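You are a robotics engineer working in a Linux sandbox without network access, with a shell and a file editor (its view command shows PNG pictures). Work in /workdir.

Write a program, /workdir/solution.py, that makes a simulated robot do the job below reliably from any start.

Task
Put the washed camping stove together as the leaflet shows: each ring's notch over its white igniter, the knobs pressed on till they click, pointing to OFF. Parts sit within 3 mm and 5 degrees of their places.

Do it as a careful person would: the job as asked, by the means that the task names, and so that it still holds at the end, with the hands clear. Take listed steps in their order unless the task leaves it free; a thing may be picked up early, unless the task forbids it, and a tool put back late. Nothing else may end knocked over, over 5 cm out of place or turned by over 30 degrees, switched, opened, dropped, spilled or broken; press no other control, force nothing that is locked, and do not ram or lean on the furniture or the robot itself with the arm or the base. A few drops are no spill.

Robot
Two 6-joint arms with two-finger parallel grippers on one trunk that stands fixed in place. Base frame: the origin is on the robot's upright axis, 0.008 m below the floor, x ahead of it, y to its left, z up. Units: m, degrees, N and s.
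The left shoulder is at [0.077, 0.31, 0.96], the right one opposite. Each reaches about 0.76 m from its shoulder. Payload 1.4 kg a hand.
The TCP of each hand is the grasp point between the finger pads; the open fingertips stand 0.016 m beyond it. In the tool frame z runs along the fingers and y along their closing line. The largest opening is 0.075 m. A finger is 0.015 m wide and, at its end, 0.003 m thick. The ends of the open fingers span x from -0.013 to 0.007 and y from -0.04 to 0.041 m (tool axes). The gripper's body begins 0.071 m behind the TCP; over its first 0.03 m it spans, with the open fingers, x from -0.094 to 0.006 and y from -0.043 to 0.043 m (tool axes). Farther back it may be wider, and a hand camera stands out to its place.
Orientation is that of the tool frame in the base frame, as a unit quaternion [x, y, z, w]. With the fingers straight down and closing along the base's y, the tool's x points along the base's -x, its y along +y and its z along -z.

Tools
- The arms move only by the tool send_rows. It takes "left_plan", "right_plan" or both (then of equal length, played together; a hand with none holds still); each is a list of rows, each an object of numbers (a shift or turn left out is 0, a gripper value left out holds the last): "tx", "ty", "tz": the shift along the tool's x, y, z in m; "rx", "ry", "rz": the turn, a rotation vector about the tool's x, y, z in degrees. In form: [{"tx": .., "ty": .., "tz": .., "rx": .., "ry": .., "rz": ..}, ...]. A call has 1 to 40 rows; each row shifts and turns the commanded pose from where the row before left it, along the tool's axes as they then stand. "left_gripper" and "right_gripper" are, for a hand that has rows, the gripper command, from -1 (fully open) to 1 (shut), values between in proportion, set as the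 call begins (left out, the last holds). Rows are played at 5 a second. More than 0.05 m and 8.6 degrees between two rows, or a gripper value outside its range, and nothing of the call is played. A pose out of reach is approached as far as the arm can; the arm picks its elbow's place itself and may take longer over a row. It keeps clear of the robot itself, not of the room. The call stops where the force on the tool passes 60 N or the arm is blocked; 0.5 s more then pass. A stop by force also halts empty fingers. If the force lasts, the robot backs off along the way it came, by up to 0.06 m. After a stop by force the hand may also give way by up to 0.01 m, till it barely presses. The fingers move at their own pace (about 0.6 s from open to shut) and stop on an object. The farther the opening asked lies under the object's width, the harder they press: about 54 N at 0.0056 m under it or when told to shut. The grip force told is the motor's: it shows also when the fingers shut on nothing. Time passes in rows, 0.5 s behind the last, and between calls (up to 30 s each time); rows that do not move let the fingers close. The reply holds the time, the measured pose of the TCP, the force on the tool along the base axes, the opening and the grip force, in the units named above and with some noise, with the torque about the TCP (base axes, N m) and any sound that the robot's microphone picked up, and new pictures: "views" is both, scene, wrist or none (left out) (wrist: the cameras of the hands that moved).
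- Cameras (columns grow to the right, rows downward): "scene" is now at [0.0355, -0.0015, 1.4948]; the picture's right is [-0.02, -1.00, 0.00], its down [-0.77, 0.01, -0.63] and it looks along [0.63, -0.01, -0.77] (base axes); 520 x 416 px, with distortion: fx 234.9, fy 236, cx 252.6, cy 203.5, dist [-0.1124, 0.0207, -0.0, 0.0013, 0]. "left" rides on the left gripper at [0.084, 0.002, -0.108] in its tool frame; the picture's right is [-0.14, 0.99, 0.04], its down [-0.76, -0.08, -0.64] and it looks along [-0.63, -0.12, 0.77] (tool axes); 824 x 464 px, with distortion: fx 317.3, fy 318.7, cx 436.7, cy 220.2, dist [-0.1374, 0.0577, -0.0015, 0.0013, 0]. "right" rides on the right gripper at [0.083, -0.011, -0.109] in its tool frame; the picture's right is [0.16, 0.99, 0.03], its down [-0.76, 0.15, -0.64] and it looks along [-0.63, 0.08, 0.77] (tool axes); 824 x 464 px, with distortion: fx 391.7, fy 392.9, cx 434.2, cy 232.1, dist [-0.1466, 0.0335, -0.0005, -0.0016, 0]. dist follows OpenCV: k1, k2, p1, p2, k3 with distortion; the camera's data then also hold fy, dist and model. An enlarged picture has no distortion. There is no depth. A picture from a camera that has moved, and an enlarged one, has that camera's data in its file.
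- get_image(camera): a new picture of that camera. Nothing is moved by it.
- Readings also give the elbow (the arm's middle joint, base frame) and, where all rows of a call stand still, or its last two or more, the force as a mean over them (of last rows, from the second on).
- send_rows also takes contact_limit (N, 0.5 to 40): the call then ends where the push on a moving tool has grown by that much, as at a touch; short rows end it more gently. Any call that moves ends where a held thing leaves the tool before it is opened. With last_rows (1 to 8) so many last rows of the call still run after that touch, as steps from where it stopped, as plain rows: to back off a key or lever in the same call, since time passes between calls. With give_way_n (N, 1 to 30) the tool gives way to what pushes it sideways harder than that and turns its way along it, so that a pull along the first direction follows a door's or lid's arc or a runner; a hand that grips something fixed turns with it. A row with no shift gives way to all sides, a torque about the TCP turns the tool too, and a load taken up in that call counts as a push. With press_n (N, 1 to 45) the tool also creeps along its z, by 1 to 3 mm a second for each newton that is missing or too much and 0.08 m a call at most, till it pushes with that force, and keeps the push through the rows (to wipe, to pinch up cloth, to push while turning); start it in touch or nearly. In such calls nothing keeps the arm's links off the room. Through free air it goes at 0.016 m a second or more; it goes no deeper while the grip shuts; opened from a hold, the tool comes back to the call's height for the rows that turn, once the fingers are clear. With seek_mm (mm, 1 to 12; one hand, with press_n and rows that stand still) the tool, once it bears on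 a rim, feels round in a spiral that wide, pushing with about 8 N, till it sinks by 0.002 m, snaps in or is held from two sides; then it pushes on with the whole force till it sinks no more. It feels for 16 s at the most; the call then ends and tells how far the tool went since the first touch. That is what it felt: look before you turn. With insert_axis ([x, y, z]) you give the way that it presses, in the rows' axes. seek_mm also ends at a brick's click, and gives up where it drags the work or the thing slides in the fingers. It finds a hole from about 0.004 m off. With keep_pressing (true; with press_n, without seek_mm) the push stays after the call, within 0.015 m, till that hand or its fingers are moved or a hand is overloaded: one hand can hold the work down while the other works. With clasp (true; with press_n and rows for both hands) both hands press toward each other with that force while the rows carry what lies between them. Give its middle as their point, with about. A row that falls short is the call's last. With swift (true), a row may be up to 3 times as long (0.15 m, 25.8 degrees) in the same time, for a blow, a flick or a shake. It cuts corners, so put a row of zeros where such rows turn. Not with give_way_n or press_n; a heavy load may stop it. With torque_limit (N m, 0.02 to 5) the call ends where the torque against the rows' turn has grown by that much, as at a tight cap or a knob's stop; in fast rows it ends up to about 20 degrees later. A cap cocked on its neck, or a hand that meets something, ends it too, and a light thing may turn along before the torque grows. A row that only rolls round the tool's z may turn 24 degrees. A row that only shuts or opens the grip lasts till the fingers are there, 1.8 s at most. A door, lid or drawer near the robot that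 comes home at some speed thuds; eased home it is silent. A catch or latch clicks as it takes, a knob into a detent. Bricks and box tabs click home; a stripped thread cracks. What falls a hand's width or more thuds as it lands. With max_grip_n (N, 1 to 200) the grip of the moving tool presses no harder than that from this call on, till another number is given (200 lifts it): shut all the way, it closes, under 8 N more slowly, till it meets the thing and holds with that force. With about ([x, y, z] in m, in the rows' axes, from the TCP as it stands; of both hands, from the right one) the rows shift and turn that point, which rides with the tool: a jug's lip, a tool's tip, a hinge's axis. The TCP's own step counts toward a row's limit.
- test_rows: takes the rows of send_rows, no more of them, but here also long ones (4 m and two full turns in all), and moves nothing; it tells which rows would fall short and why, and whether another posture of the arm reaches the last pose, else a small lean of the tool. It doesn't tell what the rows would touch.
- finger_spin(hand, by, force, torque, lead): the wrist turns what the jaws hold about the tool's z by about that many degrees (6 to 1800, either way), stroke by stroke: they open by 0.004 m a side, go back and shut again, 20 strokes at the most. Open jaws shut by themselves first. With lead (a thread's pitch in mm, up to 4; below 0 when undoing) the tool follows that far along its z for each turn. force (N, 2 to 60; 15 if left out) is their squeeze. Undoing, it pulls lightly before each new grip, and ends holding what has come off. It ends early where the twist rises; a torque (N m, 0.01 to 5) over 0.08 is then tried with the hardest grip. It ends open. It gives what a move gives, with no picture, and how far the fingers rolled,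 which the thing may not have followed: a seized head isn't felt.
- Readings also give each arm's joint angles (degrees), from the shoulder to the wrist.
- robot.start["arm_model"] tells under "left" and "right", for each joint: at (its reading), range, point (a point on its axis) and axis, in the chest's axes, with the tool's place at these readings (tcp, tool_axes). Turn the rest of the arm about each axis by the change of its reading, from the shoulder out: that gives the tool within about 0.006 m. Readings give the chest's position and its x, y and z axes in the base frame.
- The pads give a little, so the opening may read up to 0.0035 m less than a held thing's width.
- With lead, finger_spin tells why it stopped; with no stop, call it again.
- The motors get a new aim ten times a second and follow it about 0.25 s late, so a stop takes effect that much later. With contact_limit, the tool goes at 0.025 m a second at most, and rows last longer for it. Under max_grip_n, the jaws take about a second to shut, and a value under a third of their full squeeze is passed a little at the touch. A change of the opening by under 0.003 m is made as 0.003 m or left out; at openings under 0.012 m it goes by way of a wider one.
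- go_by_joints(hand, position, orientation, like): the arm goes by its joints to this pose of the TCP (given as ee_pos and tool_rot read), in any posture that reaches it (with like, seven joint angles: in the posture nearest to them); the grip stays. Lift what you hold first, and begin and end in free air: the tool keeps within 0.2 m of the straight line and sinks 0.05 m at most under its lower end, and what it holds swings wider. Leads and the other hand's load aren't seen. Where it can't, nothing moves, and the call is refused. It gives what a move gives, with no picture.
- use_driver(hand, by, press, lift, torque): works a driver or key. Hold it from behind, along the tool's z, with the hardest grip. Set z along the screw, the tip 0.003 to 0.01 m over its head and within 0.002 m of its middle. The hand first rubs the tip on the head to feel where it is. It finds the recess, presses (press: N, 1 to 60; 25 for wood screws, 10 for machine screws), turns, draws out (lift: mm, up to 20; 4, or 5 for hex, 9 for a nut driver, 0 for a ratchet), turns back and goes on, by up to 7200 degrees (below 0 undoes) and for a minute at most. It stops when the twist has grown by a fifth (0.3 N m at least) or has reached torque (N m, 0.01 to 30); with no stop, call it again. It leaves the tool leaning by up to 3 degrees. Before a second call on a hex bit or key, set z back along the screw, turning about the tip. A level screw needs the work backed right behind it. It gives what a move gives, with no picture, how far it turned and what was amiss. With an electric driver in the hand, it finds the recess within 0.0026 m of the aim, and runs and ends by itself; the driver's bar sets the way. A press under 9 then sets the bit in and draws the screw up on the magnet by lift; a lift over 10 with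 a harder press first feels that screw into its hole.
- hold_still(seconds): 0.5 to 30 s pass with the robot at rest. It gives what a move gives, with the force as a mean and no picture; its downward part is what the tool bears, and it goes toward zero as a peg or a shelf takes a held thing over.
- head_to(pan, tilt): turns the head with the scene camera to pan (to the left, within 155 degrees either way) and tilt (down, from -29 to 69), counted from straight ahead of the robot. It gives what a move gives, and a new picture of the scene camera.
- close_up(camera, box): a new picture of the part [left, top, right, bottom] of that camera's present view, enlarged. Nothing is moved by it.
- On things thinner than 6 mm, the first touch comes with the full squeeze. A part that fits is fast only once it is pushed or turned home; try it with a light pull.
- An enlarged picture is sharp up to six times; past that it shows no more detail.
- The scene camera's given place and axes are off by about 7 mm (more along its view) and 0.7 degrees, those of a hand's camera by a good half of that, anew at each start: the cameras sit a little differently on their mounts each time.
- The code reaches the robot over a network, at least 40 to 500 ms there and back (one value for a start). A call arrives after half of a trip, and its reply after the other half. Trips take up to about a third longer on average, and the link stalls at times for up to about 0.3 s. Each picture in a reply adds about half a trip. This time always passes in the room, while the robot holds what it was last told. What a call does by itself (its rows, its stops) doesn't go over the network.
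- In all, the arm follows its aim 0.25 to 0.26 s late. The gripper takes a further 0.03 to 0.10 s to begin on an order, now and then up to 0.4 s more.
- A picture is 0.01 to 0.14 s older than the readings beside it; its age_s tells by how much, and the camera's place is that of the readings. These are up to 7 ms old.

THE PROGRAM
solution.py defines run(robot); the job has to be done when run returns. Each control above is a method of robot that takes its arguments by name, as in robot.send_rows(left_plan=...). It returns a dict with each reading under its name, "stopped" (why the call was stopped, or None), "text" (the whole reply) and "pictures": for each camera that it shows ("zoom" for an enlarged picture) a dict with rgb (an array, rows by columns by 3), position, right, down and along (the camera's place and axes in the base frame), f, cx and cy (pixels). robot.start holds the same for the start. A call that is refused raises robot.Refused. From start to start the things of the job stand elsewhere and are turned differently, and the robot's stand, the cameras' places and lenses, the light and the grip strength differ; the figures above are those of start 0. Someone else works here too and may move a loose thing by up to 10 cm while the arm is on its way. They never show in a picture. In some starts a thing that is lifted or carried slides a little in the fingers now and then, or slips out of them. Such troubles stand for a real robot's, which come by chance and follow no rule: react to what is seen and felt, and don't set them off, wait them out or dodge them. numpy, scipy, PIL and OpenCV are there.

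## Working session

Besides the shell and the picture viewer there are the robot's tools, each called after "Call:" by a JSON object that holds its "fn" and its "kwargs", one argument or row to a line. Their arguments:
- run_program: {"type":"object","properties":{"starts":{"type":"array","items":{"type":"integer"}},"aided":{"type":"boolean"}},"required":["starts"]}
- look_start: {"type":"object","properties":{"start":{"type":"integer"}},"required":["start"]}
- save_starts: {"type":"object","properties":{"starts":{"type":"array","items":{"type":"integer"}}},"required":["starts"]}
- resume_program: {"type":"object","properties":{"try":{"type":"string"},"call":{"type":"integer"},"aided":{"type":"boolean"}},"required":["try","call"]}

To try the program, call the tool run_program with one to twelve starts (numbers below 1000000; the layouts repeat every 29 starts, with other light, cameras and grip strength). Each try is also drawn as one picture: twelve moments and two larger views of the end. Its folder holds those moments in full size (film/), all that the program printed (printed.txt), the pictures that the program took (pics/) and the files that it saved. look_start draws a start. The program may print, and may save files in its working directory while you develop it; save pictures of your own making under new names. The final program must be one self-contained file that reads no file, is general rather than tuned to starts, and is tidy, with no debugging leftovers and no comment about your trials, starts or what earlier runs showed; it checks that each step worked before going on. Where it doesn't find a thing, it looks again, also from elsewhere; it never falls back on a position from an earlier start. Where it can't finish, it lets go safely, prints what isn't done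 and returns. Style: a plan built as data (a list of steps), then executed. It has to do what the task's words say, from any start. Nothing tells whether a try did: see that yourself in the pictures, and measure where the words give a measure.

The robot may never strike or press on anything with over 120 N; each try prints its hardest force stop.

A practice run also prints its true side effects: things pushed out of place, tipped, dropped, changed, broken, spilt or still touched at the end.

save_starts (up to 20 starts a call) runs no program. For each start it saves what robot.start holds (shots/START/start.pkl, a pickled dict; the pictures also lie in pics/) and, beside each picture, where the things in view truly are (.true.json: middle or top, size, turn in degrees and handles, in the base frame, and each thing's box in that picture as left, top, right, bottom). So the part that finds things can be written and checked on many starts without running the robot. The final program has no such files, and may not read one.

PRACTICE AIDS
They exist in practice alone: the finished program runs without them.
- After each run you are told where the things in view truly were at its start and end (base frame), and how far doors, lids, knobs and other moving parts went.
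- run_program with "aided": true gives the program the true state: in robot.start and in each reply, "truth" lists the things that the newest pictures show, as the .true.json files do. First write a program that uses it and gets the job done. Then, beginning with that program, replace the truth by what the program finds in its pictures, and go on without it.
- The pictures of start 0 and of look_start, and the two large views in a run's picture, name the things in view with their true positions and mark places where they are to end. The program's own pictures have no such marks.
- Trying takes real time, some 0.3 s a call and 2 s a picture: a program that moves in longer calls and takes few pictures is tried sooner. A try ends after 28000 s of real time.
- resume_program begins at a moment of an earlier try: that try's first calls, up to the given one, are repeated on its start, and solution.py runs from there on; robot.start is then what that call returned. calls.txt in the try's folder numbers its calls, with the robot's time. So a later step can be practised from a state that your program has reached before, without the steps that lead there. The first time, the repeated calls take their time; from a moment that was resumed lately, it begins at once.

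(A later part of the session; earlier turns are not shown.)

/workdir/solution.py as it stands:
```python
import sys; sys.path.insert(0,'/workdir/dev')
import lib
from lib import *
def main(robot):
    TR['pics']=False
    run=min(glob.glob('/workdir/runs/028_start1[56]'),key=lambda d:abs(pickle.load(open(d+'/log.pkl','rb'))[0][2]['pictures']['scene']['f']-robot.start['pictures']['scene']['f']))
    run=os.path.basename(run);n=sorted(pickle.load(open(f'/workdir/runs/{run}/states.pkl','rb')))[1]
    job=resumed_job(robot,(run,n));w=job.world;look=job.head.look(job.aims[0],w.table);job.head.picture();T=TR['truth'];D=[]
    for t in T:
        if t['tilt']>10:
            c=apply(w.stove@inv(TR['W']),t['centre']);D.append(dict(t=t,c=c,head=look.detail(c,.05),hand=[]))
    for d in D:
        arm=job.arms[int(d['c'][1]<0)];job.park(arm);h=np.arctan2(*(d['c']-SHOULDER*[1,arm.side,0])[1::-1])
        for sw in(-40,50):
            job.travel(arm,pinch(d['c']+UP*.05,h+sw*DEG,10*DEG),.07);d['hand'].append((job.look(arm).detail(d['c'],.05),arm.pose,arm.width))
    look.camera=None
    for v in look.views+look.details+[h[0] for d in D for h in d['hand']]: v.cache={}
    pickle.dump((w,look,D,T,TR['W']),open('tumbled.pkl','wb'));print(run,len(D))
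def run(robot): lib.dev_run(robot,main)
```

View /workdir/v/a.png

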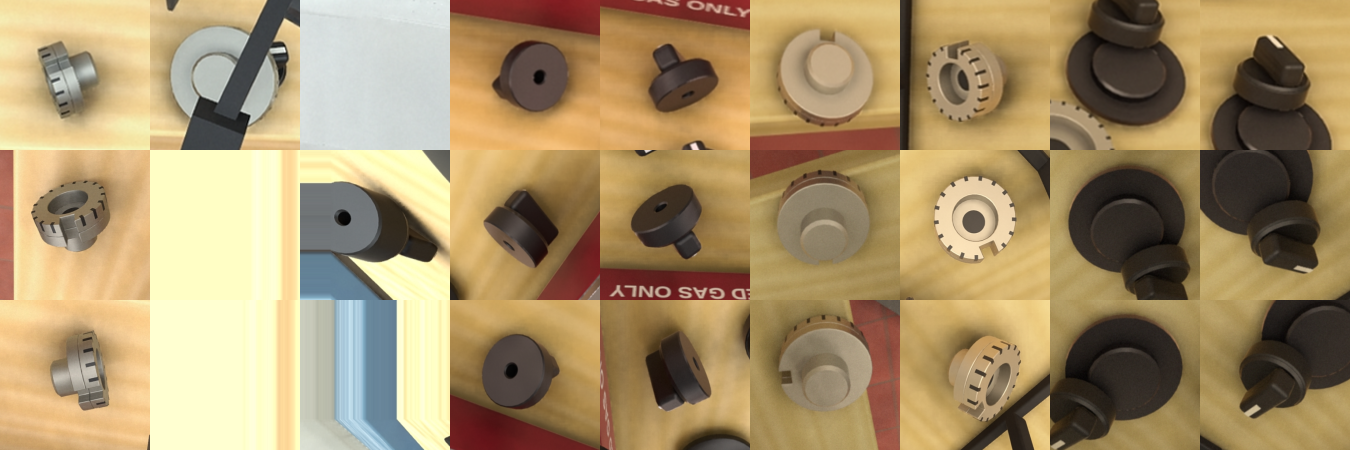

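```bash
cd /workdir && ls && wc -l src/* && cat dev/stub.py && cat dev/build.py
```

```text
dev
pics
runs
shots
solution.py
src
start0
v
    6 src/_doc.txt
   95 src/a_geometry.py
   87 src/b_shape.py
  115 src/c_models.py
  244 src/d_vision.py
  108 src/e_kinematics.py
  135 src/f_world.py
  267 src/g_planning.py
  201 src/h_survey.py
  170 src/i_arm.py
  433 src/j_job.py
 1861 total
import sys; sys.path.insert(0,'/workdir/dev')
import lib
def run(robot): lib.dev_run(robot)
import glob,re,sys
parts=[open('/workdir/src/_doc.txt').read().strip()]
for f in sorted(glob.glob('/workdir/src/[a-z]_*.py')):
    parts.append(''.join(l for l in open(f) if not l.rstrip().endswith('#DEV')).strip())
src=parts[0]+'\n\n'+'\n\n\n'.join(parts[1:])+'\n'
assert 'trace' not in src
compile(src,'s','exec')
open(sys.argv[1] if len(sys.argv)>1 else '/workdir/solution.py','w').write(src);print(len(src.splitlines()),'lines, longest',max(map(len,src.splitlines())))
```

```bash
cd /workdir && cat src/_doc.txt src/j_job.py
```

```text
"""Puts a camping stove together: burner rings, caps, pan supports and knobs, in the leaflet's order.

Things are found by laying edge models of them on the cameras' pictures. The stove doubles as the
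landmark against which each arm's errors are learnt. PLAN, at the end, lists the steps; run()
keeps taking the first one that the latest look at the table shows as not done.
"""
# ---------------------------------------------------------------- the job

HEAD_AIMS = ((5, 56), (25, 52), (-20, 52), (0, 42), (0, 66))
USUAL_HEIGHT = 0.795     # of a stove's top on a table; only the first guess at its distance
ENTRY = {"ring": RING_SPIGOT, "cap": CAP_SPIGOT, "support": WELL_DEPTH, "knob": SPINDLE_TOP - COLLAR_TOP}
EASY_REACH = 0.675       # from a shoulder's axis to a burner
MOST_DRAWN = 0.040       # the stove stays this near to where it stood
KNOB_FORCES = (8, 14, 20, 25, 30, 34, 38, 42, 46)


class Job:
    def __init__(self, robot):
        self.head = Head(robot)
        self.arms = [Arm(robot, name) for name in SIDES]
        self.aims = list(HEAD_AIMS)
        self.world = self.stove_home = self.taken_at = None
        self.calibrated = self.surveyed = self.upset = False
        self.missing = [Part(kind, size) for kind in ("ring", "cap") for size in RING_RADIUS]
        self.missing += [Part(kind) for kind in ("support", "knob") for _ in BAYS]

    # ---- moving about

    def park(self, busy=None):
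        for arm in self.arms:
            if arm is not busy and distance(arm.reading, arm.rest) > 0.05:
                goal = arm.calibration.true_pose(arm.rest)
                if self.world:
                    self.travel(arm, goal)
                else:
                    arm.follow(sweep(arm.side, arm.pose, goal))

    def travel(self, arm, goal, opening=None):
        self.surveyed = False
        arm.follow(clear_path(self.world, arm, goal, opening or arm.width), opening)

    # ---- getting to know the place

    def find_stove(self):
        self.park()
        for aim in HEAD_AIMS:
            look = self.head.look(aim, USUAL_HEIGHT - STOVE_HEIGHT * MM)
            self.world = find_stove(look, USUAL_HEIGHT)
            if self.world:
                camera = look.whole.pose
                levelled = nudged(camera, np.r_[0, 0, 0, np.cross(self.world.stove[:3, 2], UP)])
                self.head.tilt_error, self.head.eye = inv(look.whole.told) @ levelled, look.whole.eye
                self.world.stove = levelled @ inv(camera) @ self.world.stove
                self.aims.sort(key=lambda other: other != aim)
                return
        raise Setback("the stove is not in sight")

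    def sight_stove(self, arm, view):
        """Where the stove shows in a hand camera's picture, searched as widely as the arm may be off."""
        world, centre = self.world, arm.pose[:3, 3]
        screens = [arm.fingers(), *world.screens()]

        def fit_from(start, reaches):
            return fit([view], world.shape(), world.stove, [0.02] * 3 + [0.1] * 3, np.array(reaches) * MM,
                       screens, frame(origin=centre), start)

        if view.eye[2] < world.stove[2, 3] + 35 * MM:
            return None
        best = fit_from(None, [4, 2, 1, 1])
        searches = [(turns(2 * DEG, 2 * DEG, centre), shifts(16 * MM, 4 * MM, np.eye(3)))]
        if not self.calibrated:
            searches.append((turns(7.5 * DEG, 2.5 * DEG, centre), shifts(18 * MM, 3 * MM)))
        for swings, moves in searches:
            if best.share < 0.75:
                matches = match(view, world.shape(), swings @ world.stove, moves, 2 * MM, screens)
                fits = [fit_from(pose, [7, 5, 4, 3, 2, 2, 1, 1]) for _, pose in matches[:12]]
                best = max([best] + [other for other in fits if other.count > 55], key=lambda result: result.share)
        trace("stove", arm, best, offset(arm.pose, world.stove @ inv(best.pose) @ arm.pose), [view], screens)  #DEV
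        return best if best.share > 0.7 and best.count > 40 else None

    def calibrate(self):
        """Look at the stove with each hand from several sides, to learn the arms' errors and the stove's size."""
        world, sightings = self.world, []
        for arm in self.arms:
            mounted, count = False, 0
            self.park(arm)
            for pose in viewpoints(world, arm):
                self.travel(arm, pose, WIDEST)
                mounted = mounted or arm.find_fingers()
                result = mounted and self.sight_stove(arm, arm.picture())
                if result:
                    tool, noise = inv(result.pose) @ arm.pose, 2 * result.doubt
                    sightings.append((arm, arm.bent, tool @ arm.mount, noise))
                    arm.calibration.learn(arm.bent, world.stove @ tool, noise)
                    count += 1
            if count < 3:
                raise Setback(f"the {arm.name} hand's camera does not make out the stove")
        stove, scale, eye = world.stove, world.scale, self.head.eye

        def misfit(factor):
            world.stove, world.scale = frame(stove[:3, :3], eye + (stove[:3, 3] - eye) * factor), scale * factor
            total = 0
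            for arm in self.arms:
                arm.calibration = Calibration(arm.side)
            for arm, reading, camera, noise in sightings:
                arm.calibration.fade(reading)
                seen = world.stove @ frame(camera[:3, :3], camera[:3, 3] * factor) @ inv(arm.mount)
                total += np.log(20 + arm.calibration.learn(reading, seen, noise))
            return total

        misfit(min(np.arange(0.93, 1.07, 0.001), key=misfit))
        self.calibrated, self.stove_home = True, world.stove
        trace("scale", self)  #DEV

    def is_there(self, look, part):
        """Whether the head sees a part where it was last known; if so, its pose is brought up to date."""
        world, point = self.world, part.pose[:3, 3]
        result = examine(world, look.best_view(point), part, part.pose, 3 * MM)
        if result.quality < 0.75 or part.kind == "ring":
            result = examine(world, look.detail(point, 1.7 * part.radius * world.mm), part, part.pose, 4 * MM)
        trace("still", str(part), result, offset(part.pose, result.pose))  #DEV
        if part.bay is None:
            part.pose = result.pose
            return result.quality > CONVINCING
        # A fitted part is half hidden by the others, so it takes clear evidence to doubt it.
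        if result.quality > 0.75 and norm(offset(part.pose, result.pose)[:3]) > 3 * MM:
            return world.is_seated(replace(part, pose=result.pose), part.bay)
        return result.quality > 0.35 or result.count < 12 and result.share > 0.3

    def survey(self):
        """Look over the table with the hands out of the way, and find anew whatever is not where it was."""
        world = self.world
        self.park()
        look = self.head.look(self.aims[0], world.table)
        if not follow_stove(look, world):
            raise Setback("the stove is not in sight")
        for part in sorted(world.parts, key=lambda part: -KINDS.index(part.kind)):
            if not world.is_covered(part) and not self.is_there(look, part):
                world.parts.remove(part)
                self.missing.append(part)
                part.bay = None
        if self.missing:
            find_parts(look, world, self.missing)
        if world.extent is None:
            corners = apply(world.stove, level(rectangle(-240, 240, -120, 120), 0) * world.mm)
            world.extent = np.vstack([corners] + [apply(part.pose, level(part.outline, 0) * world.mm)
                                                  for part in world.parts])
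        self.surveyed = True
        trace("survey", self)  #DEV

    def has_next_parts(self):
        """Whether all parts are found of the kind that is to be fitted next."""
        kind = next((kind for kind in KINDS if self.world.empty_bays(kind)), None)
        return all(part.kind != kind for part in self.missing)

    def search(self):
        """Look for missing parts from elsewhere: with the head turned, then with each hand."""
        def looks():
            for aim in self.aims[1:]:
                yield self.head.look(aim, self.world.table), ()
            for arm in self.arms:
                self.park(arm)
                for pose in lookouts(self.world, arm):
                    self.travel(arm, pose, WIDEST)
                    yield self.look(arm), [arm.fingers()]

        for look, screens in looks():
            find_parts(look, self.world, self.missing, screens)
            if self.has_next_parts():
                return
        raise Setback("not in sight: " + ", ".join(map(str, self.missing)))

    # ---- looking with a hand

    def look(self, arm):
        """A look from the hand; where it shows the stove, it also tells where the hand is."""
        look = Look(arm)
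        result = self.sight_stove(arm, look.whole)
        if result:
            arm.calibration.learn(arm.bent, self.world.stove @ inv(result.pose) @ arm.pose, 2 * result.doubt)
            look.whole.pose = arm.pose @ arm.mount
        return look

    def spot(self, arm, part, least=0.55, tilt=0.0):
        """Measure with the hand's camera where a standing part is; a fit under the least quality means it is gone."""
        view = self.look(arm).detail(self.world.middle(part), 1.5 * part.radius * self.world.mm + 10 * MM)
        result = examine(self.world, view, part, part.pose, 10 * MM, rise=4 * MM, tilt=tilt + DEG / 2,
                         screens=[arm.fingers()])
        trace("spot", self, arm, part, result, [view])  #DEV
        if result.quality < least:
            raise Setback(f"the {part} is not where it was")
        return result

    def check_hold(self, arm, lead=0.25):
        """Make sure that the part is still in the fingers, and measure how it lies there."""
        world, part = self.world, arm.load
        if arm.width < 2.5 * MM:
            raise Setback(f"the {part} has slipped out of the fingers")
        look = self.look(arm)
        part.pose = arm.pose @ arm.hold
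        view = look.detail(world.middle(part), 1.5 * part.radius * world.mm)
        result = examine_held(world, view, part, arm.fingers(), lead)
        trace("hold", self, arm, part, result, [view])  #DEV
        if result.quality > 0.45:
            part.pose, arm.hold = result.pose, inv(arm.pose) @ result.pose

    # ---- carrying

    def close_on(self, arm, width, thing):
        arm.set_fingers(0)
        trace("width", arm.width, width)  #DEV
        if not -4 * MM < arm.width - width < 1.5 * MM:
            raise Setback(f"the fingers have not closed squarely on the {thing}")

    def take(self, leg):
        part, arm, grip = leg.part, leg.arm, leg.grip
        reach = inv(part.pose) @ leg.source @ grip.pose
        self.park(arm)
        self.travel(arm, vantage(arm.side, part.pose @ reach), grip.opening)
        part.pose = self.spot(arm, part).pose
        self.travel(arm, raised(part.pose @ reach, 24 * MM))
        closer = self.spot(arm, part, least=0.2)
        if closer.share > 0.8:
            part.pose = closer.pose
        arm.settle(raised(part.pose @ reach, 18 * MM), 1.5 * MM)
        if arm.lower(part.pose @ reach, 10 * MM) > 3 * MM:
            raise Setback(f"the fingers don't get down to the {part}")
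        arm.settle(part.pose @ reach, 1.5 * MM)
        self.close_on(arm, grip.width, part)
        hold = inv(arm.pose) @ part.pose @ reach @ inv(grip.pose)
        hold[1, 3] = 0
        arm.load, arm.hold, arm.weight, arm.sounds = part, hold, WEIGHT[part.kind], []
        self.taken_at = arm.pose @ hold, arm.pose
        freed = way_out(self.world, part) @ arm.pose
        for height in (HOVER / 5, HOVER, HOVER):
            arm.follow([raised(freed, height)], pace=0.01)
            arm.weigh(height / HOVER)
        self.check_hold(arm)

    def can_stand(self, arm, goal):
        """Whether the hand can bring its load to a pose, the way that it now lies in the fingers."""
        tool = goal @ inv(arm.hold)
        return arm.leeway(tool) > -2 * DEG and hand_gaps(self.world, tool, arm.width, arm.load) > -3 * MM

    def tool_over(self, arm, seat, height):
        if not self.can_stand(arm, seat):
            raise Setback(f"the {arm.load} has slid too far in the fingers")
        return raised(seat, height) @ inv(arm.hold)

    def line_up(self, arm, seat, height):
        """Bring the load over its seat, as the hand's camera sees both."""
        for _ in range(3):
            arm.settle(self.tool_over(arm, seat, height), 1 * MM)
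            before = arm.pose @ arm.hold
            self.check_hold(arm)
            if distance(before, arm.load.pose) < 2 * MM:
                break
        if distance(arm.calibration.measured_at, arm.bent) > 0.06:
            raise Setback(f"the {arm.name} hand's camera does not make out the stove")
        arm.settle(self.tool_over(arm, seat, height), 0.8 * MM)

    def insert(self, arm, part, seat):
        entry = ENTRY[part.kind] * self.world.mm
        self.travel(arm, self.tool_over(arm, seat, HOVER + 10 * MM * (part.kind == "support")))
        arm.weigh(0.5)
        self.check_hold(arm)
        for _ in range(3):
            self.line_up(arm, seat, entry + 5 * MM)
            if arm.lower(seat @ inv(arm.hold), 3 * MM) > entry / 3:
                arm.rub(seat @ inv(arm.hold))
                trace("seek", offset(seat, arm.pose @ arm.hold))  #DEV
                arm.lower(seat @ inv(arm.hold), 3 * MM)
            self.check_hold(arm)
            foot = apply(inv(seat) @ part.pose, level(part.outline, 0) * self.world.mm)
            trace("foot", foot[:, 2].max(), offset(seat, part.pose))  #DEV
            if foot[:, 2].max() < 0.7 * entry:
                return
            arm.follow([arm.pose, raised(seat, HOVER) @ inv(arm.hold)], pace=0.01)
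            self.check_hold(arm, lead=0.06)
        raise Setback(f"the {part} does not go into its place")

    def click(self, arm):
        """Press the knob in the fingers down, harder and harder till it is heard to snap on."""
        for force in KNOB_FORCES:
            arm.press(force)
            trace("press", force, arm.force, arm.sounds)  #DEV
            if {"snap", "click"} & set(arm.sounds):
                arm.press(force / 3)
                return True
        return False

    def release(self, arm, opening):
        arm.press(0)
        arm.set_fingers(opening)
        arm.load = None
        arm.rise(HOVER)

    def put_down(self, arm, place, tool):
        """Stand the load on a level place, which itself rights one that has swivelled beyond the hand's reach."""
        tool = place @ inv(arm.hold) if self.can_stand(arm, place) else tool
        self.travel(arm, raised(tool, HOVER))
        arm.weigh(0.5)
        self.look(arm)
        arm.lower(raised(tool, -1 * MM), 8 * MM)

    def stand(self, leg):
        """Carry the part to the end of a leg and leave it there; a knob must have clicked on its spindle."""
        part, arm, goal = leg.part, leg.arm, leg.goal
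        if leg.last:
            self.insert(arm, part, goal)
            if part.kind == "knob" and not self.click(arm):
                raise Setback("the knob does not click")
        else:
            self.put_down(arm, goal, goal @ leg.grip.pose)
        self.release(arm, leg.grip.opening)
        part.pose = goal
        self.travel(arm, vantage(arm.side, goal @ leg.grip.pose))
        part.pose = self.spot(arm, part, tilt=3 * DEG).pose

    def fit_part(self, part):
        world, bay = self.world, self.world.bay_for(part)
        for _ in range(6):
            leg = plan_leg(world, self.arms, part, world.seat(part.kind, bay))
            if leg is None:
                break
            trace("leg", str(leg.part), bay, leg)  #DEV
            part.tries += 1
            self.take(leg)
            self.stand(leg)
            if leg.last:  #DEV
                trace("seated", str(part), offset(leg.goal, part.pose), world.is_seated(part, bay))  #DEV
            if world.is_seated(part, bay):
                part.bay = bay
                return
            part.tries -= not leg.last
        part.tries += 1
        raise Setback(f"the {part} can't be brought to its place")

    def fit_next(self, kind):
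        self.fit_part(min(self.world.loose(kind), key=lambda part: (part.tries, part.pose[0, 3])))

    def let_go(self):
        """Put whatever is still in a hand back where it was taken, and lift the hands clear."""
        for arm in self.arms:
            if arm.load:
                arm.rise(HOVER)
            if arm.load and arm.width > 3 * MM:
                self.put_down(arm, *self.taken_at)
            if distance(arm.reading, arm.rest) > 0.05:
                self.release(arm, min(arm.width + 8 * MM, WIDEST))
        self.upset = self.surveyed = False

    # ---- bringing the burners within reach

    def overreach(self):
        """The bay whose burner is farthest from its nearer arm, that arm, and the way to draw the stove."""
        ways = np.array([[(SHOULDER * [1, arm.side, 0] - self.world.seat("ring", bay)[:3, 3]) * [1, 1, 0]
                          for arm in self.arms] for bay in range(len(BAYS))])
        bay = norm(ways, axis=2).min(1).argmax()
        nearer = norm(ways[bay], axis=1).argmin()
        allowed = MOST_DRAWN - norm(offset(self.stove_home, self.world.stove)[:3])
        length = min(norm(ways[bay, nearer]) - EASY_REACH, allowed)
        return bay, self.arms[nearer], unit(ways[bay, nearer]) * max(length, 0)

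    def is_in_reach(self):
        return norm(self.overreach()[2]) < 8 * MM or not self.world.empty_bays("support")

    def draw_stove(self):
        """Slide the stove a little nearer by one of its bare spindles."""
        bay, arm, way = self.overreach()
        spindle = self.world.on_stove(BAYS[bay], SPINDLE_Y, COLLAR_TOP + 1.5)[:3, 3]
        tools = np.array([pinch(spindle, np.arctan2(-way[1], -way[0]), lean) for lean in LEANS])
        tool = tools[np.argmax(arm.leeway(raised(tools, HOVER)) > 3 * DEG)]
        self.park(arm)
        self.travel(arm, raised(tool, HOVER), 22 * MM)
        self.look(arm)
        arm.settle(raised(tool, 16 * MM), 1.5 * MM)
        arm.lower(tool, 8 * MM)
        self.close_on(arm, SPINDLE_WIDTH * self.world.mm, "spindle")
        arm.drag(way + 14 * MM * unit(way))
        arm.drag(-12 * MM * unit(way))    # back off any part that it has pushed along, to leave room for the fingers
        self.release(arm, 22 * MM)


# ---------------------------------------------------------------- the plan

@dataclass(frozen=True)
class Step:
    name: str
    act: object
    is_done: object
    tries: int
    optional: bool = False


def fitting(name, kind):
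    return Step(name, lambda job: job.fit_next(kind), lambda job: not job.world.empty_bays(kind), 16)


PREPARATION = [
    Step("let go after a setback", Job.let_go, lambda job: not job.upset, 80),
    Step("find the stove", Job.find_stove, lambda job: job.world is not None, 3),
    Step("learn the arms' errors", Job.calibrate, lambda job: job.calibrated, 3),
    Step("look over the table with the hands clear", Job.survey, lambda job: job.surveyed, 80),
    Step("look for missing parts from elsewhere", Job.search, Job.has_next_parts, 4),
    Step("bring the burners within reach", Job.draw_stove, Job.is_in_reach, 3, optional=True),
]
ASSEMBLY = [
    fitting("seat the rings with their notches over the igniters", "ring"),
    fitting("put the caps on the rings", "cap"),
    fitting("set the pan supports into the wells", "support"),
    fitting("press the knobs on, pointing to OFF", "knob"),
]
PLAN = PREPARATION + ASSEMBLY


def attempt(step, job):
    try:
        step.act(job)
    except (Setback, job.head.robot.Refused) as setback:
        trace("SETBACK", setback)  #DEV
        print(f"{step.name}: {setback}")
        job.upset = True


def run(robot):
    """Always take the first step of the plan that is not done; after any move, that is a new look."""
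    job, taken = Job(robot), []

    def is_due(step):
        return not step.is_done(job) and not (step.optional and taken.count(step) >= step.tries)

    while step := next(filter(is_due, PLAN), None):
        if taken.count(step) >= step.tries:
            print("Not done:", "; ".join(step.name for step in ASSEMBLY if not (job.world and step.is_done(job))))
            return
        taken.append(step)
        attempt(step, job)
    print("The stove is put together.")
```

```bash
cd /workdir && cat src/f_world.py src/g_planning.py
```

```text
# ---------------------------------------------------------------- what is known of the table

KINDS = ("ring", "cap", "support", "knob")
HEIGHT = {"ring": RING_TOP, "cap": 11, "support": 44.2, "knob": 25}
WEIGHT = {"ring": 0.3, "cap": 0.6, "support": 4.0, "knob": 0.2}    # roughly, in newtons
SYMMETRY = {"ring": 1, "cap": 24, "support": 4, "knob": 1}
SEAT_LEVEL = {"ring": BURNER_TOP - RING_SPIGOT, "cap": BURNER_TOP - RING_SPIGOT + RING_TOP - CAP_SPIGOT - 0.8,
              "support": -WELL_DEPTH, "knob": COLLAR_TOP}


@dataclass(eq=False)
class Part:
    kind: str
    size: str = ""
    pose: np.ndarray = None
    bay: int = None          # where on the stove it sits; None while it is loose
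    tries: int = 0           # at getting it there

    def __str__(self):
        return f"{self.size} {self.kind}".strip()

    @property
    def radius(self):
        return {"support": 64.5, "knob": 18}.get(self.kind) or RING_RADIUS[self.size] + 2 * (self.kind == "cap")

    @property
    def outline(self):
        rim = circle(self.radius, 32)
        return rim * self.radius / abs(rim).max(1, keepdims=True) if self.kind == "support" else rim[::2]


@functools.lru_cache(maxsize=None)
def shape_of(kind, size, scale):
    maker = {"stove": stove_shape, "ring": ring_shape, "cap": cap_shape, "support": support_shape, "knob": knob_shape}
    return (maker[kind](size) if size else maker[kind]()).scaled(scale)


@dataclass
class World:
    stove: np.ndarray
    scale: float
    sizes: tuple             # of the burners, from left to right
    parts: list = field(default_factory=list)
    extent: np.ndarray = None    # points that are known to lie over the table
    margin: float = 3 * MM       # kept beside things

    @property
    def mm(self):
        """The length of one nominal millimetre."""
        return self.scale * MM

    @property
    def table(self):
        return self.stove[2, 3] - STOVE_HEIGHT * self.mm

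    def shape(self, part=None):
        return shape_of(part.kind, part.size, self.scale) if part else shape_of("stove", self.sizes, self.scale)

    def middle(self, part):
        return apply(part.pose, (0, 0, HEIGHT[part.kind] / 2 * self.mm))

    def on_stove(self, *point):
        return self.stove @ frame(origin=np.array(point) * self.mm)

    def seat(self, kind, bay):
        return self.on_stove(BAYS[bay], SPINDLE_Y if kind == "knob" else BURNER_Y, SEAT_LEVEL[kind])

    def move_stove(self, pose):
        for part in self.parts:
            if part.bay is not None:
                part.pose = pose @ inv(self.stove) @ part.pose
        self.stove = pose

    def floor(self, points):
        """The height of the table, the stove's top or a burner's well under each point."""
        x, y, _ = np.moveaxis(apply(inv(self.stove), points) / self.mm, -1, 0)
        in_well = (abs(wrapped(x, BAYS[2])) < WELL_HALF) & (abs(y - BURNER_Y) < WELL_HALF)
        on_top = (abs(x) < STOVE_HALF[0]) & (abs(y) < STOVE_HALF[1])
        return self.table + on_top * (STOVE_HEIGHT - in_well * WELL_DEPTH) * self.mm

    def empty_bays(self, kind):
        return [bay for bay in range(len(BAYS)) if not any((part.kind, part.bay) == (kind, bay) for part in self.parts)]

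    def loose(self, kind):
        return [part for part in self.parts if part.kind == kind and part.bay is None]

    def bay_for(self, part):
        """Where a loose part belongs; those that are all alike keep their order from left to right."""
        if part.size:
            return self.sizes.index(part.size)
        return self.empty_bays(part.kind)[sum(other.pose[1, 3] > part.pose[1, 3] for other in self.loose(part.kind))]

    def is_covered(self, part):
        return part.kind == "ring" and part.bay is not None and part.bay not in self.empty_bays("cap")

    def is_seated(self, part, bay):
        miss = inv(self.seat(part.kind, bay)) @ part.pose
        turn = 0 if part.kind == "cap" else wrapped(yaw_of(miss), 2 * np.pi / SYMMETRY[part.kind])
        return norm(miss[:2, 3]) < 2.8 * MM and abs(miss[2, 3]) < 1.6 * MM and tilt_of(miss) < 3 * DEG and abs(turn) < 4 * DEG

    def screens(self, thing=None):
        """All that can hide a part, or the stove."""
        others = [(self.shape(part), part.pose) for part in self.parts if part is not thing]
        return others + [(self.shape(), self.stove)] * (thing is not None)

    def obstacles(self, moving):
        """Upright boxes with round corners: pose of the top, half sizes without the rounding, its radius."""
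        boxes = [(self.stove, STOVE_HALF, 0), (self.on_stove(0, STOVE_HALF[1], -10), (STOVE_HALF[0] - 20, 22), 0),
                 (self.on_stove(0, 320, 220), (260, 100), 0)]    # the stove, its gas inlet, the leaflet
        for x, size in zip(BAYS, self.sizes):
            boxes += [(self.on_stove(x, BURNER_Y, BURNER_TOP), (0, 0), RING_RADIUS[size] + 1),
                      (self.on_stove(x, BURNER_Y, IGNITER_TOP), (0, 0), RING_RADIUS[size] - 2),
                      (self.on_stove(x, SPINDLE_Y, SPINDLE_TOP), (0, 0), 4)]
        for part in self.parts:
            if part is not moving:
                square = part.radius * (part.kind == "support")
                top = np.r_[level(part.outline, 0), level(part.outline, HEIGHT[part.kind])] * self.mm
                top = apply(part.pose, top)
                boxes.append((upright([*top.mean(0)[:2], top[:, 2].max()], yaw_of(part.pose)),
                              (square, square), part.radius - square))
        return boxes

    def gaps(self, points, moving=None):
        """How far each point is from the table and from all on it but the moving part."""
        gaps = points[..., 2] - self.table
        flat = points[..., :2] @ [1, 1j]
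        for top, (length, width), radius in self.obstacles(moving):
            local = (flat - top[:2, 3] @ [1, 1j]) * np.exp(-1j * yaw_of(top))
            x, y = abs(local.real) - length * self.mm, abs(local.imag) - width * self.mm
            aside = np.where((x > 0) & (y > 0), np.sqrt(x * x + y * y), np.maximum(x, y)) - radius * self.mm
            gaps = np.minimum(gaps, np.maximum(aside - self.margin, points[..., 2] - top[2, 3]))
        return gaps

    def is_free(self, place):
        return self.gaps(place[:3, 3] + UP * 4 * MM) > 2 * MM
# ---------------------------------------------------------------- planning

LEANS = np.array([-10, 0, 10, 15, 20, 27, 34, 40, 45, 50, 55, 60, 65]) * DEG
STOP_COST = 4            # of putting a part down on its way, against the awkwardness of a grip
SWING_ROOM = 26          # millimetres between the open fingers and a bar that lies askew to them
HOVER = 30 * MM          # a held part waits this far over the place where it is to stand


@dataclass
class Grip:
    pose: np.ndarray         # of the tool, in the part's frame
    lean: float
    lever: float             # from the part's axis to the pads
    width: float
    opening: float
    cost: float


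def pinch(point, heading, lean):
    """The tool pose whose fingertips reach down to a point and close on the upright line through it."""
    lowest = np.array([6.8 if lean >= 0 else -5.0, 0, 15.7]) * MM
    behind = 6 * MM * (np.cos(2 * lean) if lean >= 0 else -1)
    return upright(point, heading) @ tool_pose((-behind, 0, 0), 0, lean) @ frame(origin=-lowest)


def grips_for(part, mm):
    """Every way to pinch an upright part, up to its symmetry."""
    around = np.arange(24) * 15
    # headings, distance short of the part's axis, height of the fingertips, width, cost
    styles = {"ring": [(around[abs(wrapped(around, 180)) >= 30], 0, RING_SPIGOT + 3, 2 * part.radius, 0)],
              "cap": [([0], 0, 2, 2 * part.radius, 0)],
              "knob": [([90, 270], 0, 14, 12, 0), (around, 0, 2.5, 2 * part.radius, 1.5)],
              "support": [([0], short, 33, 7.5, (short - 31) / 12) for short in (31, 37, 43, 50, POST)]}
    grips = []
    for (headings, short, height, width, cost), lean in itertools.product(styles[part.kind], LEANS):
        pose = pinch((-short * mm, 0, height * mm), 0, lean)
        cost += ((lean - 10 * DEG) / (30 * DEG)) ** 2
        plays = ((12, 0), (5, 2)) + ((SWING_ROOM, 0.3),) * (short == POST)
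        grips += [Grip(turned, lean, short * mm, width * mm, width * mm + play * MM, cost + extra)
                  for turned in upright((0, 0, 0), np.multiply(headings, DEG)) @ pose for play, extra in plays]
    return grips


@functools.lru_cache(maxsize=None)
def hand_balls(opening):
    """Middles and radii of balls that stand for the fingers, the gripper's body and the camera."""
    sections, half, balls = np.array(FINGER_SECTIONS), opening / MM / 2, []
    for z in (15.7, 7, -2, -11, -19, -27, -35, -44, -53, -66):
        _, back, front, inner, outer = (np.interp(z, sections[:, 0], column) for column in sections.T)
        balls += [(x, side * (half + y), z, (15.7 - z) / 25)
                  for x, y in ((back, outer), (front, inner), (front, outer)) for side in (1, -1)]
    balls += [(x, y, z, 16) for x in (-84, -4) for y in (-33, 0, 33) for z in (-72, -100)]
    balls += [(40, 0, -125, 18)] + [(x, y, z, 15) for x, z in ((77, -114), (91, -130)) for y in (-15, 15)]
    balls = np.array(balls) * MM
    return balls[:, :3], balls[:, 3]


def hand_gaps(world, poses, opening, moving=None):
    middles, radii = hand_balls(round(opening, 3))
    return (world.gaps(apply(poses, middles), moving) - radii).min(-1)


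def grip_costs(world, arm, part, grips, places):
    """For the part at each place and each grip, how awkward that is for the arm; inf if it can't be done."""
    poses = places[..., None, :, :] @ np.array([grip.pose for grip in grips])
    openings = np.array([grip.opening for grip in grips])
    costs = np.full(poses.shape[:-2], np.inf)
    hopeful = Posture(arm.side, poses).leeway > 0
    for opening in set(openings):
        chosen = hopeful & (openings == opening)
        if chosen.any():
            tools, places_of = np.unique(poses[chosen].round(6), axis=0, return_inverse=True)
            leeway = np.minimum(arm.leeway(tools), arm.leeway(raised(tools, HOVER)))
            gap, gap_above = (hand_gaps(world, raised(tools, lift), opening, part) for lift in (0, 10 * MM))
            awkward = 2 * np.exp(-abs(leeway) / (10 * DEG)) + 7 * np.exp(-abs(gap_above) / (3 * MM))
            costs[chosen] = np.where((leeway > 0) & (gap > 0), awkward, np.inf)[places_of.ravel()]
    return costs + [grip.cost for grip in grips]


def swung_places(world, part):
    """(cost, place) of a pan support that closing fingers would swing round one of its posts."""
    post, options = frame(origin=(-POST * world.mm, 0, 0)), []
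    for quarter, swing in itertools.product(range(4), (-35, -25, -15, -8, 8, 15, 25, 35)):
        place = part.pose @ upright((0, 0, 0), quarter * np.pi / 2) @ post @ upright((0, 0, 0), swing * DEG) @ inv(post)
        if world.gaps(apply(place, level(part.outline, 5) * world.mm), part).min() > 0:
            options.append((6 + abs(swing) / 10, place))
    return options


def resting_places(world, part):
    """Free, level places amid the other things or on the stove, where the part can be put down and taken anew."""
    things = [apply(other.pose, level(other.outline * world.mm, 0)) for other in world.parts]
    hull = ConvexHull(np.vstack([world.extent] + things)[:, :2]).equations
    spots = apply(world.stove, grid(0.6, 0.02, np.eye(3)[:2]))
    reach = norm(part.outline, axis=1).max() * world.mm
    spots = spots[(spots[:, :2] @ hull[:, :2].T + hull[:, 2]).max(1) < -reach]
    spots[:, 2] = world.floor(spots)
    rim = level(np.r_[circle(reach + 12 * MM, 24), circle(reach / 2, 8)], 3 * MM)
    is_level = (world.floor(spots[:, None] + level(circle(reach), 0)) == spots[:, 2:]).all(1)
    spots = spots[is_level & (world.gaps(spots[:, None] + rim, part).min(1) > 0)]
    room = (world.gaps(spots[:, None] + rim * [1.6, 1.6, 1], part) > 0).mean(1)
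    chosen = []
    for spot in spots[np.argsort(norm(spots - [0.35, 0, world.table], axis=1) - room)]:
        if len(chosen) < 20 and all(norm(spot - other) > 0.06 for other in chosen):
            chosen.append(spot)
    yaws = np.arange(0, 360 / SYMMETRY[part.kind], 30) * DEG
    hops = frame(origin=level(np.r_[circle(0.02, 8), circle(0.045, 12)], 0)) @ part.pose
    feet = apply(hops, level(np.r_[part.outline, part.outline / 2], 10) * world.mm)
    is_clear = (world.gaps(feet, part) > 5 * MM) & ((feet[..., :2] @ hull[:, :2].T + hull[:, 2]).max(2) < 0.01)
    hops = hops[is_clear.all(1) & (part.pose[2, 3] < world.table + 0.01)]
    return np.concatenate([upright(spot, yaws) for spot in chosen] + [hops])


@dataclass
class Leg:
    """One carry: the arm takes the part, seen as at `source`, by this grip and stands it at `goal`."""
    part: Part
    arm: object
    grip: Grip
    source: np.ndarray
    goal: np.ndarray
    last: bool


def next_leg(world, arms, part, seat, shunned=None):
    """The first carry on the easiest way to the seat, with stops to change hands or grips where needed.

    With shunned points, the way begins with a stop that is clear of them.
    """
    grips, count = grips_for(part, world.mm), SYMMETRY[part.kind]
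    alike = upright((0, 0, 0), np.arange(count) * 2 * np.pi / count)

    def costs_at(places, amid):
        return np.concatenate([grip_costs(amid, arm, part, grips, places) for arm in arms], -1)

    options = [(0, part.pose @ turn) for turn in alike] + (swung_places(world, part) if part.kind == "support" else [])
    extra, sources = map(np.array, zip(*options))
    facts = [(grip.lean, grip.lever, grip.width, grip.opening) for grip in grips]
    leans, levers, widths, openings = np.array(facts * len(arms)).T
    variety = np.random.default_rng(part.tries).random(len(leans)) * min(part.tries, 3)
    taking = costs_at(sources, world) + extra[:, None] + variety
    taking[np.ix_(extra > 0, openings < SWING_ROOM * MM)] = np.inf
    goals, roomy = (seat @ alike)[None], replace(world, margin=World.margin)
    standing = costs_at(goals, roomy) + np.clip(leans / (8 * DEG) - 5.5, 0, None) ** 2    # a flat hand sees little
    if part.kind == "knob":    # it is pressed on by its bar, and the arm presses best with its fingers steep
        standing += np.where(widths > part.radius * world.mm, np.inf, (leans / (24 * DEG)) ** 4)
    if part.kind == "support":    # it is heavy, and droops when it is held far from its middle
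        standing += np.clip(levers / (5 * world.mm) - 7.5, 0, None) ** 2
    if shunned is not None or (taking.min(0) + standing[0].min(0)).min() > STOP_COST + 2:
        goals = np.r_[goals, resting_places(roomy, part)[:, None] @ alike]
        standing = np.concatenate([standing] + [costs_at(some, roomy) for some in np.array_split(goals[1:], 20)])
    easiest = standing.min(1)
    between = np.array([(row + easiest).min(1) for row in easiest]) + STOP_COST
    onward = np.r_[0, np.full(len(goals) - 1, np.inf)]
    for _ in range(3):
        onward = np.minimum(onward, (between + onward).min(1))
    if shunned is not None:
        apart = norm(goals[:, :1, :2, 3] - shunned[:, :2], axis=2).min(1)
        onward[0] = onward[apart < 1.4 * part.radius * world.mm + 0.01] = np.inf
    effort = 2 * WEIGHT[part.kind] * norm(goals[:, 0, :3, 3] - part.pose[:3, 3], axis=1) * (onward > 0)
    totals = taking.min(0) + easiest + (effort + onward)[:, None]
    stop, choice = np.unravel_index(totals.argmin(), totals.shape)
    if np.isinf(totals[stop, choice]):
        return None
    return Leg(part, arms[choice // len(grips)], grips[choice % len(grips)], sources[taking[:, choice].argmin()],
               goals[stop][standing[stop][:, choice].argmin()], stop == 0)


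def clearing_leg(world, arms, part, seat):
    """A carry that takes another loose part out of the way of the hand that is to fetch this one."""
    fixed = [other for other in world.parts if other.bay is not None or other is part]
    wish = next_leg(replace(world, parts=fixed), arms, part, seat)
    for other in world.parts:
        if wish and other not in fixed:
            tool, opening = wish.source @ wish.grip.pose, wish.grip.opening
            if hand_gaps(replace(world, parts=[other]), tool, opening) < 0:
                shunned = apply(tool, hand_balls(opening)[0])
                return next_leg(world, arms, other, world.seat(other.kind, world.bay_for(other)), shunned)
    return None


def plan_leg(world, arms, part, seat):
    """What to carry next for the sake of a part; only where all else fails may the hand brush past things."""
    for margin in World.margin - np.arange(4) * 3 * MM:
        errand = replace(world, margin=margin), arms, part, seat
        if leg := next_leg(*errand) or clearing_leg(*errand):
            trace("margin", margin)  #DEV
            return leg
    return None


def sweep(side, start, goal):
    """Closely spaced tool poses that swing round the shoulder from one pose to another."""
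    ends, shoulder = np.array([start, goal]), SHOULDER * [1, side, 0]
    swings = Posture(side, ends).angles[:, 0]
    local = inv(upright(shoulder, swings)) @ ends
    headings = np.arctan2(-local[:, 0, 1], local[:, 1, 1])
    leans = inv(upright(local[:, :3, 3], headings)) @ local
    values = np.c_[swings, headings, local[:, :3, 3], [np.zeros(6), offset(*leans)]]
    turn = abs(np.diff(swings + headings)[0]) + norm(values[1, 5:])
    values = np.linspace(*values, 2 + int(max(norm(goal[:3, 3] - start[:3, 3]) / 0.025, turn / (7 * DEG))))
    return upright(shoulder, values[:, 0]) @ upright(values[:, 2:5], values[:, 1]) @ nudged(leans[0], values[:, 5:])


def within_reach(side, poses, bend=JOINT_LIMITS[0, 2] + 5 * DEG):
    """Each pose, drawn toward the shoulder till the arm gets there with its elbow bent so far."""
    inward = unit((SHOULDER * [1, side, 0] - poses[..., :3, 3]) * [1, 1, 0])
    drawn_in = frame(origin=np.multiply.outer(np.arange(18) * 0.008, inward)) @ poses
    postures = Posture(side, drawn_in)
    leeway = np.minimum(postures.leeway, postures.angles[..., 2] - bend).clip(max=0)
    return np.take_along_axis(drawn_in, leeway.argmax(0)[None, ..., None, None], 0)[0]


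def vantage(side, tool):
    """A pose over a grip from which the camera looks down on the part; a flat hand is tipped up for it."""
    excess = max(np.pi - tilt_of(tool) - 34 * DEG, 0)
    return within_reach(side, raised(tool, HOVER + 0.15 * excess) @ frame(rotation((0, excess, 0))), 56 * DEG)


def clear_path(world, arm, goal, opening):
    """A way for the hand and what it holds, no higher than the things below it call for."""
    path, lifts = sweep(arm.side, arm.pose, goal), np.arange(25) * 0.01
    poses = within_reach(arm.side, raised(path, lifts[:, None]))
    gaps = hand_gaps(world, poses, opening, arm.load)
    if arm.load:
        foot = level(np.r_[arm.load.outline, arm.load.outline / 2], 0) * world.mm
        gaps = np.minimum(gaps, world.gaps(apply(poses @ arm.hold, foot), arm.load).min(-1))
    room, growth = (0.025 + 0.008 * WEIGHT[arm.load.kind], 0.4) if arm.load else (0.05, 0.12)    # loads make the arm trail
    steps = np.arange(len(path)) * growth * room
    wanted = np.minimum(np.minimum(gaps[0, 0] + steps, gaps[0, -1] + steps[::-1]), room)
    needed = lifts[np.minimum(gaps, wanted).argmax(0)]
    tops = maximum_filter1d(np.where(needed > 0, path[:, 2, 3] + needed, 0), 3)
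    tops = np.minimum(np.maximum.accumulate(tops), np.maximum.accumulate(tops[::-1])[::-1])
    chosen = np.clip(np.round((tops - path[:, 2, 3]) / lifts[1]), 0, len(lifts) - 1).astype(int)
    up, down = poses[:chosen[0], 0], poses[:chosen[-1], -1]
    return np.r_[up[2::2], poses[chosen, np.arange(len(path))], down[2::2][::-1], [goal]]


def way_out(world, part):
    """The level shift, if any, that frees a part from under the stove's rim or the edge of a neighbour."""
    ways = level(np.r_[[(0, 0)], circle(12 * MM, 12)], 0)
    gaps = world.gaps(apply(part.pose, level(part.outline, 20) * world.mm) + ways[:, None], part).min(1)
    is_hemmed_in = gaps[0] < 6 * MM and part.pose[2, 3] < world.table + 0.01
    return frame(origin=ways[gaps.argmax()] * is_hemmed_in)


def viewpoints(world, arm, count=6):
    """Tool poses, well apart in every joint, from which the hand's camera sees the stove."""
    poses = []
    for x, lean, swing, span in itertools.product((-170, -85, 0, 85, 170), (5, 20, 35), (-45, 0, 45), (0.22, 0.28, 0.34)):
        target = world.on_stove(x, -30, 0)[:3, 3]
        heading = np.arctan2(*(target - SHOULDER * [1, arm.side, 1])[1::-1])
        pose = tool_pose((0, 0, 0), heading + swing * DEG, lean * DEG)
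        poses.append(frame(pose[:3, :3], target - apply(pose @ arm.mount, span * unit(np.array([0, -0.25, 1])))))
    poses = np.array(poses)
    poses = poses[(Posture(arm.side, poses).leeway > 8 * DEG) & (poses[:, 2, 3] > world.stove[2, 3] + 0.09)]
    angles, chosen = Posture(arm.side, poses).angles * [3, 2, 1, 1, 1, 0.5], [poses[:, 2, 3].argmax()]
    while len(chosen) < count:
        chosen.append(norm(angles[:, None] - angles[chosen], axis=2).min(1).argmax())
    return poses[chosen]


def lookouts(world, arm):
    """Tool poses from which the hand's camera overlooks its side of the table, and behind things."""
    shoulder = upright(SHOULDER * [1, arm.side, 0], arm.side * np.array([25, -5, -35]) * DEG)
    return [swing @ tool_pose((out, 0, world.table + 0.26), 0, lean * DEG)
            for swing in shoulder for out, lean in ((0.27, 0), (0.5, 22))]
```

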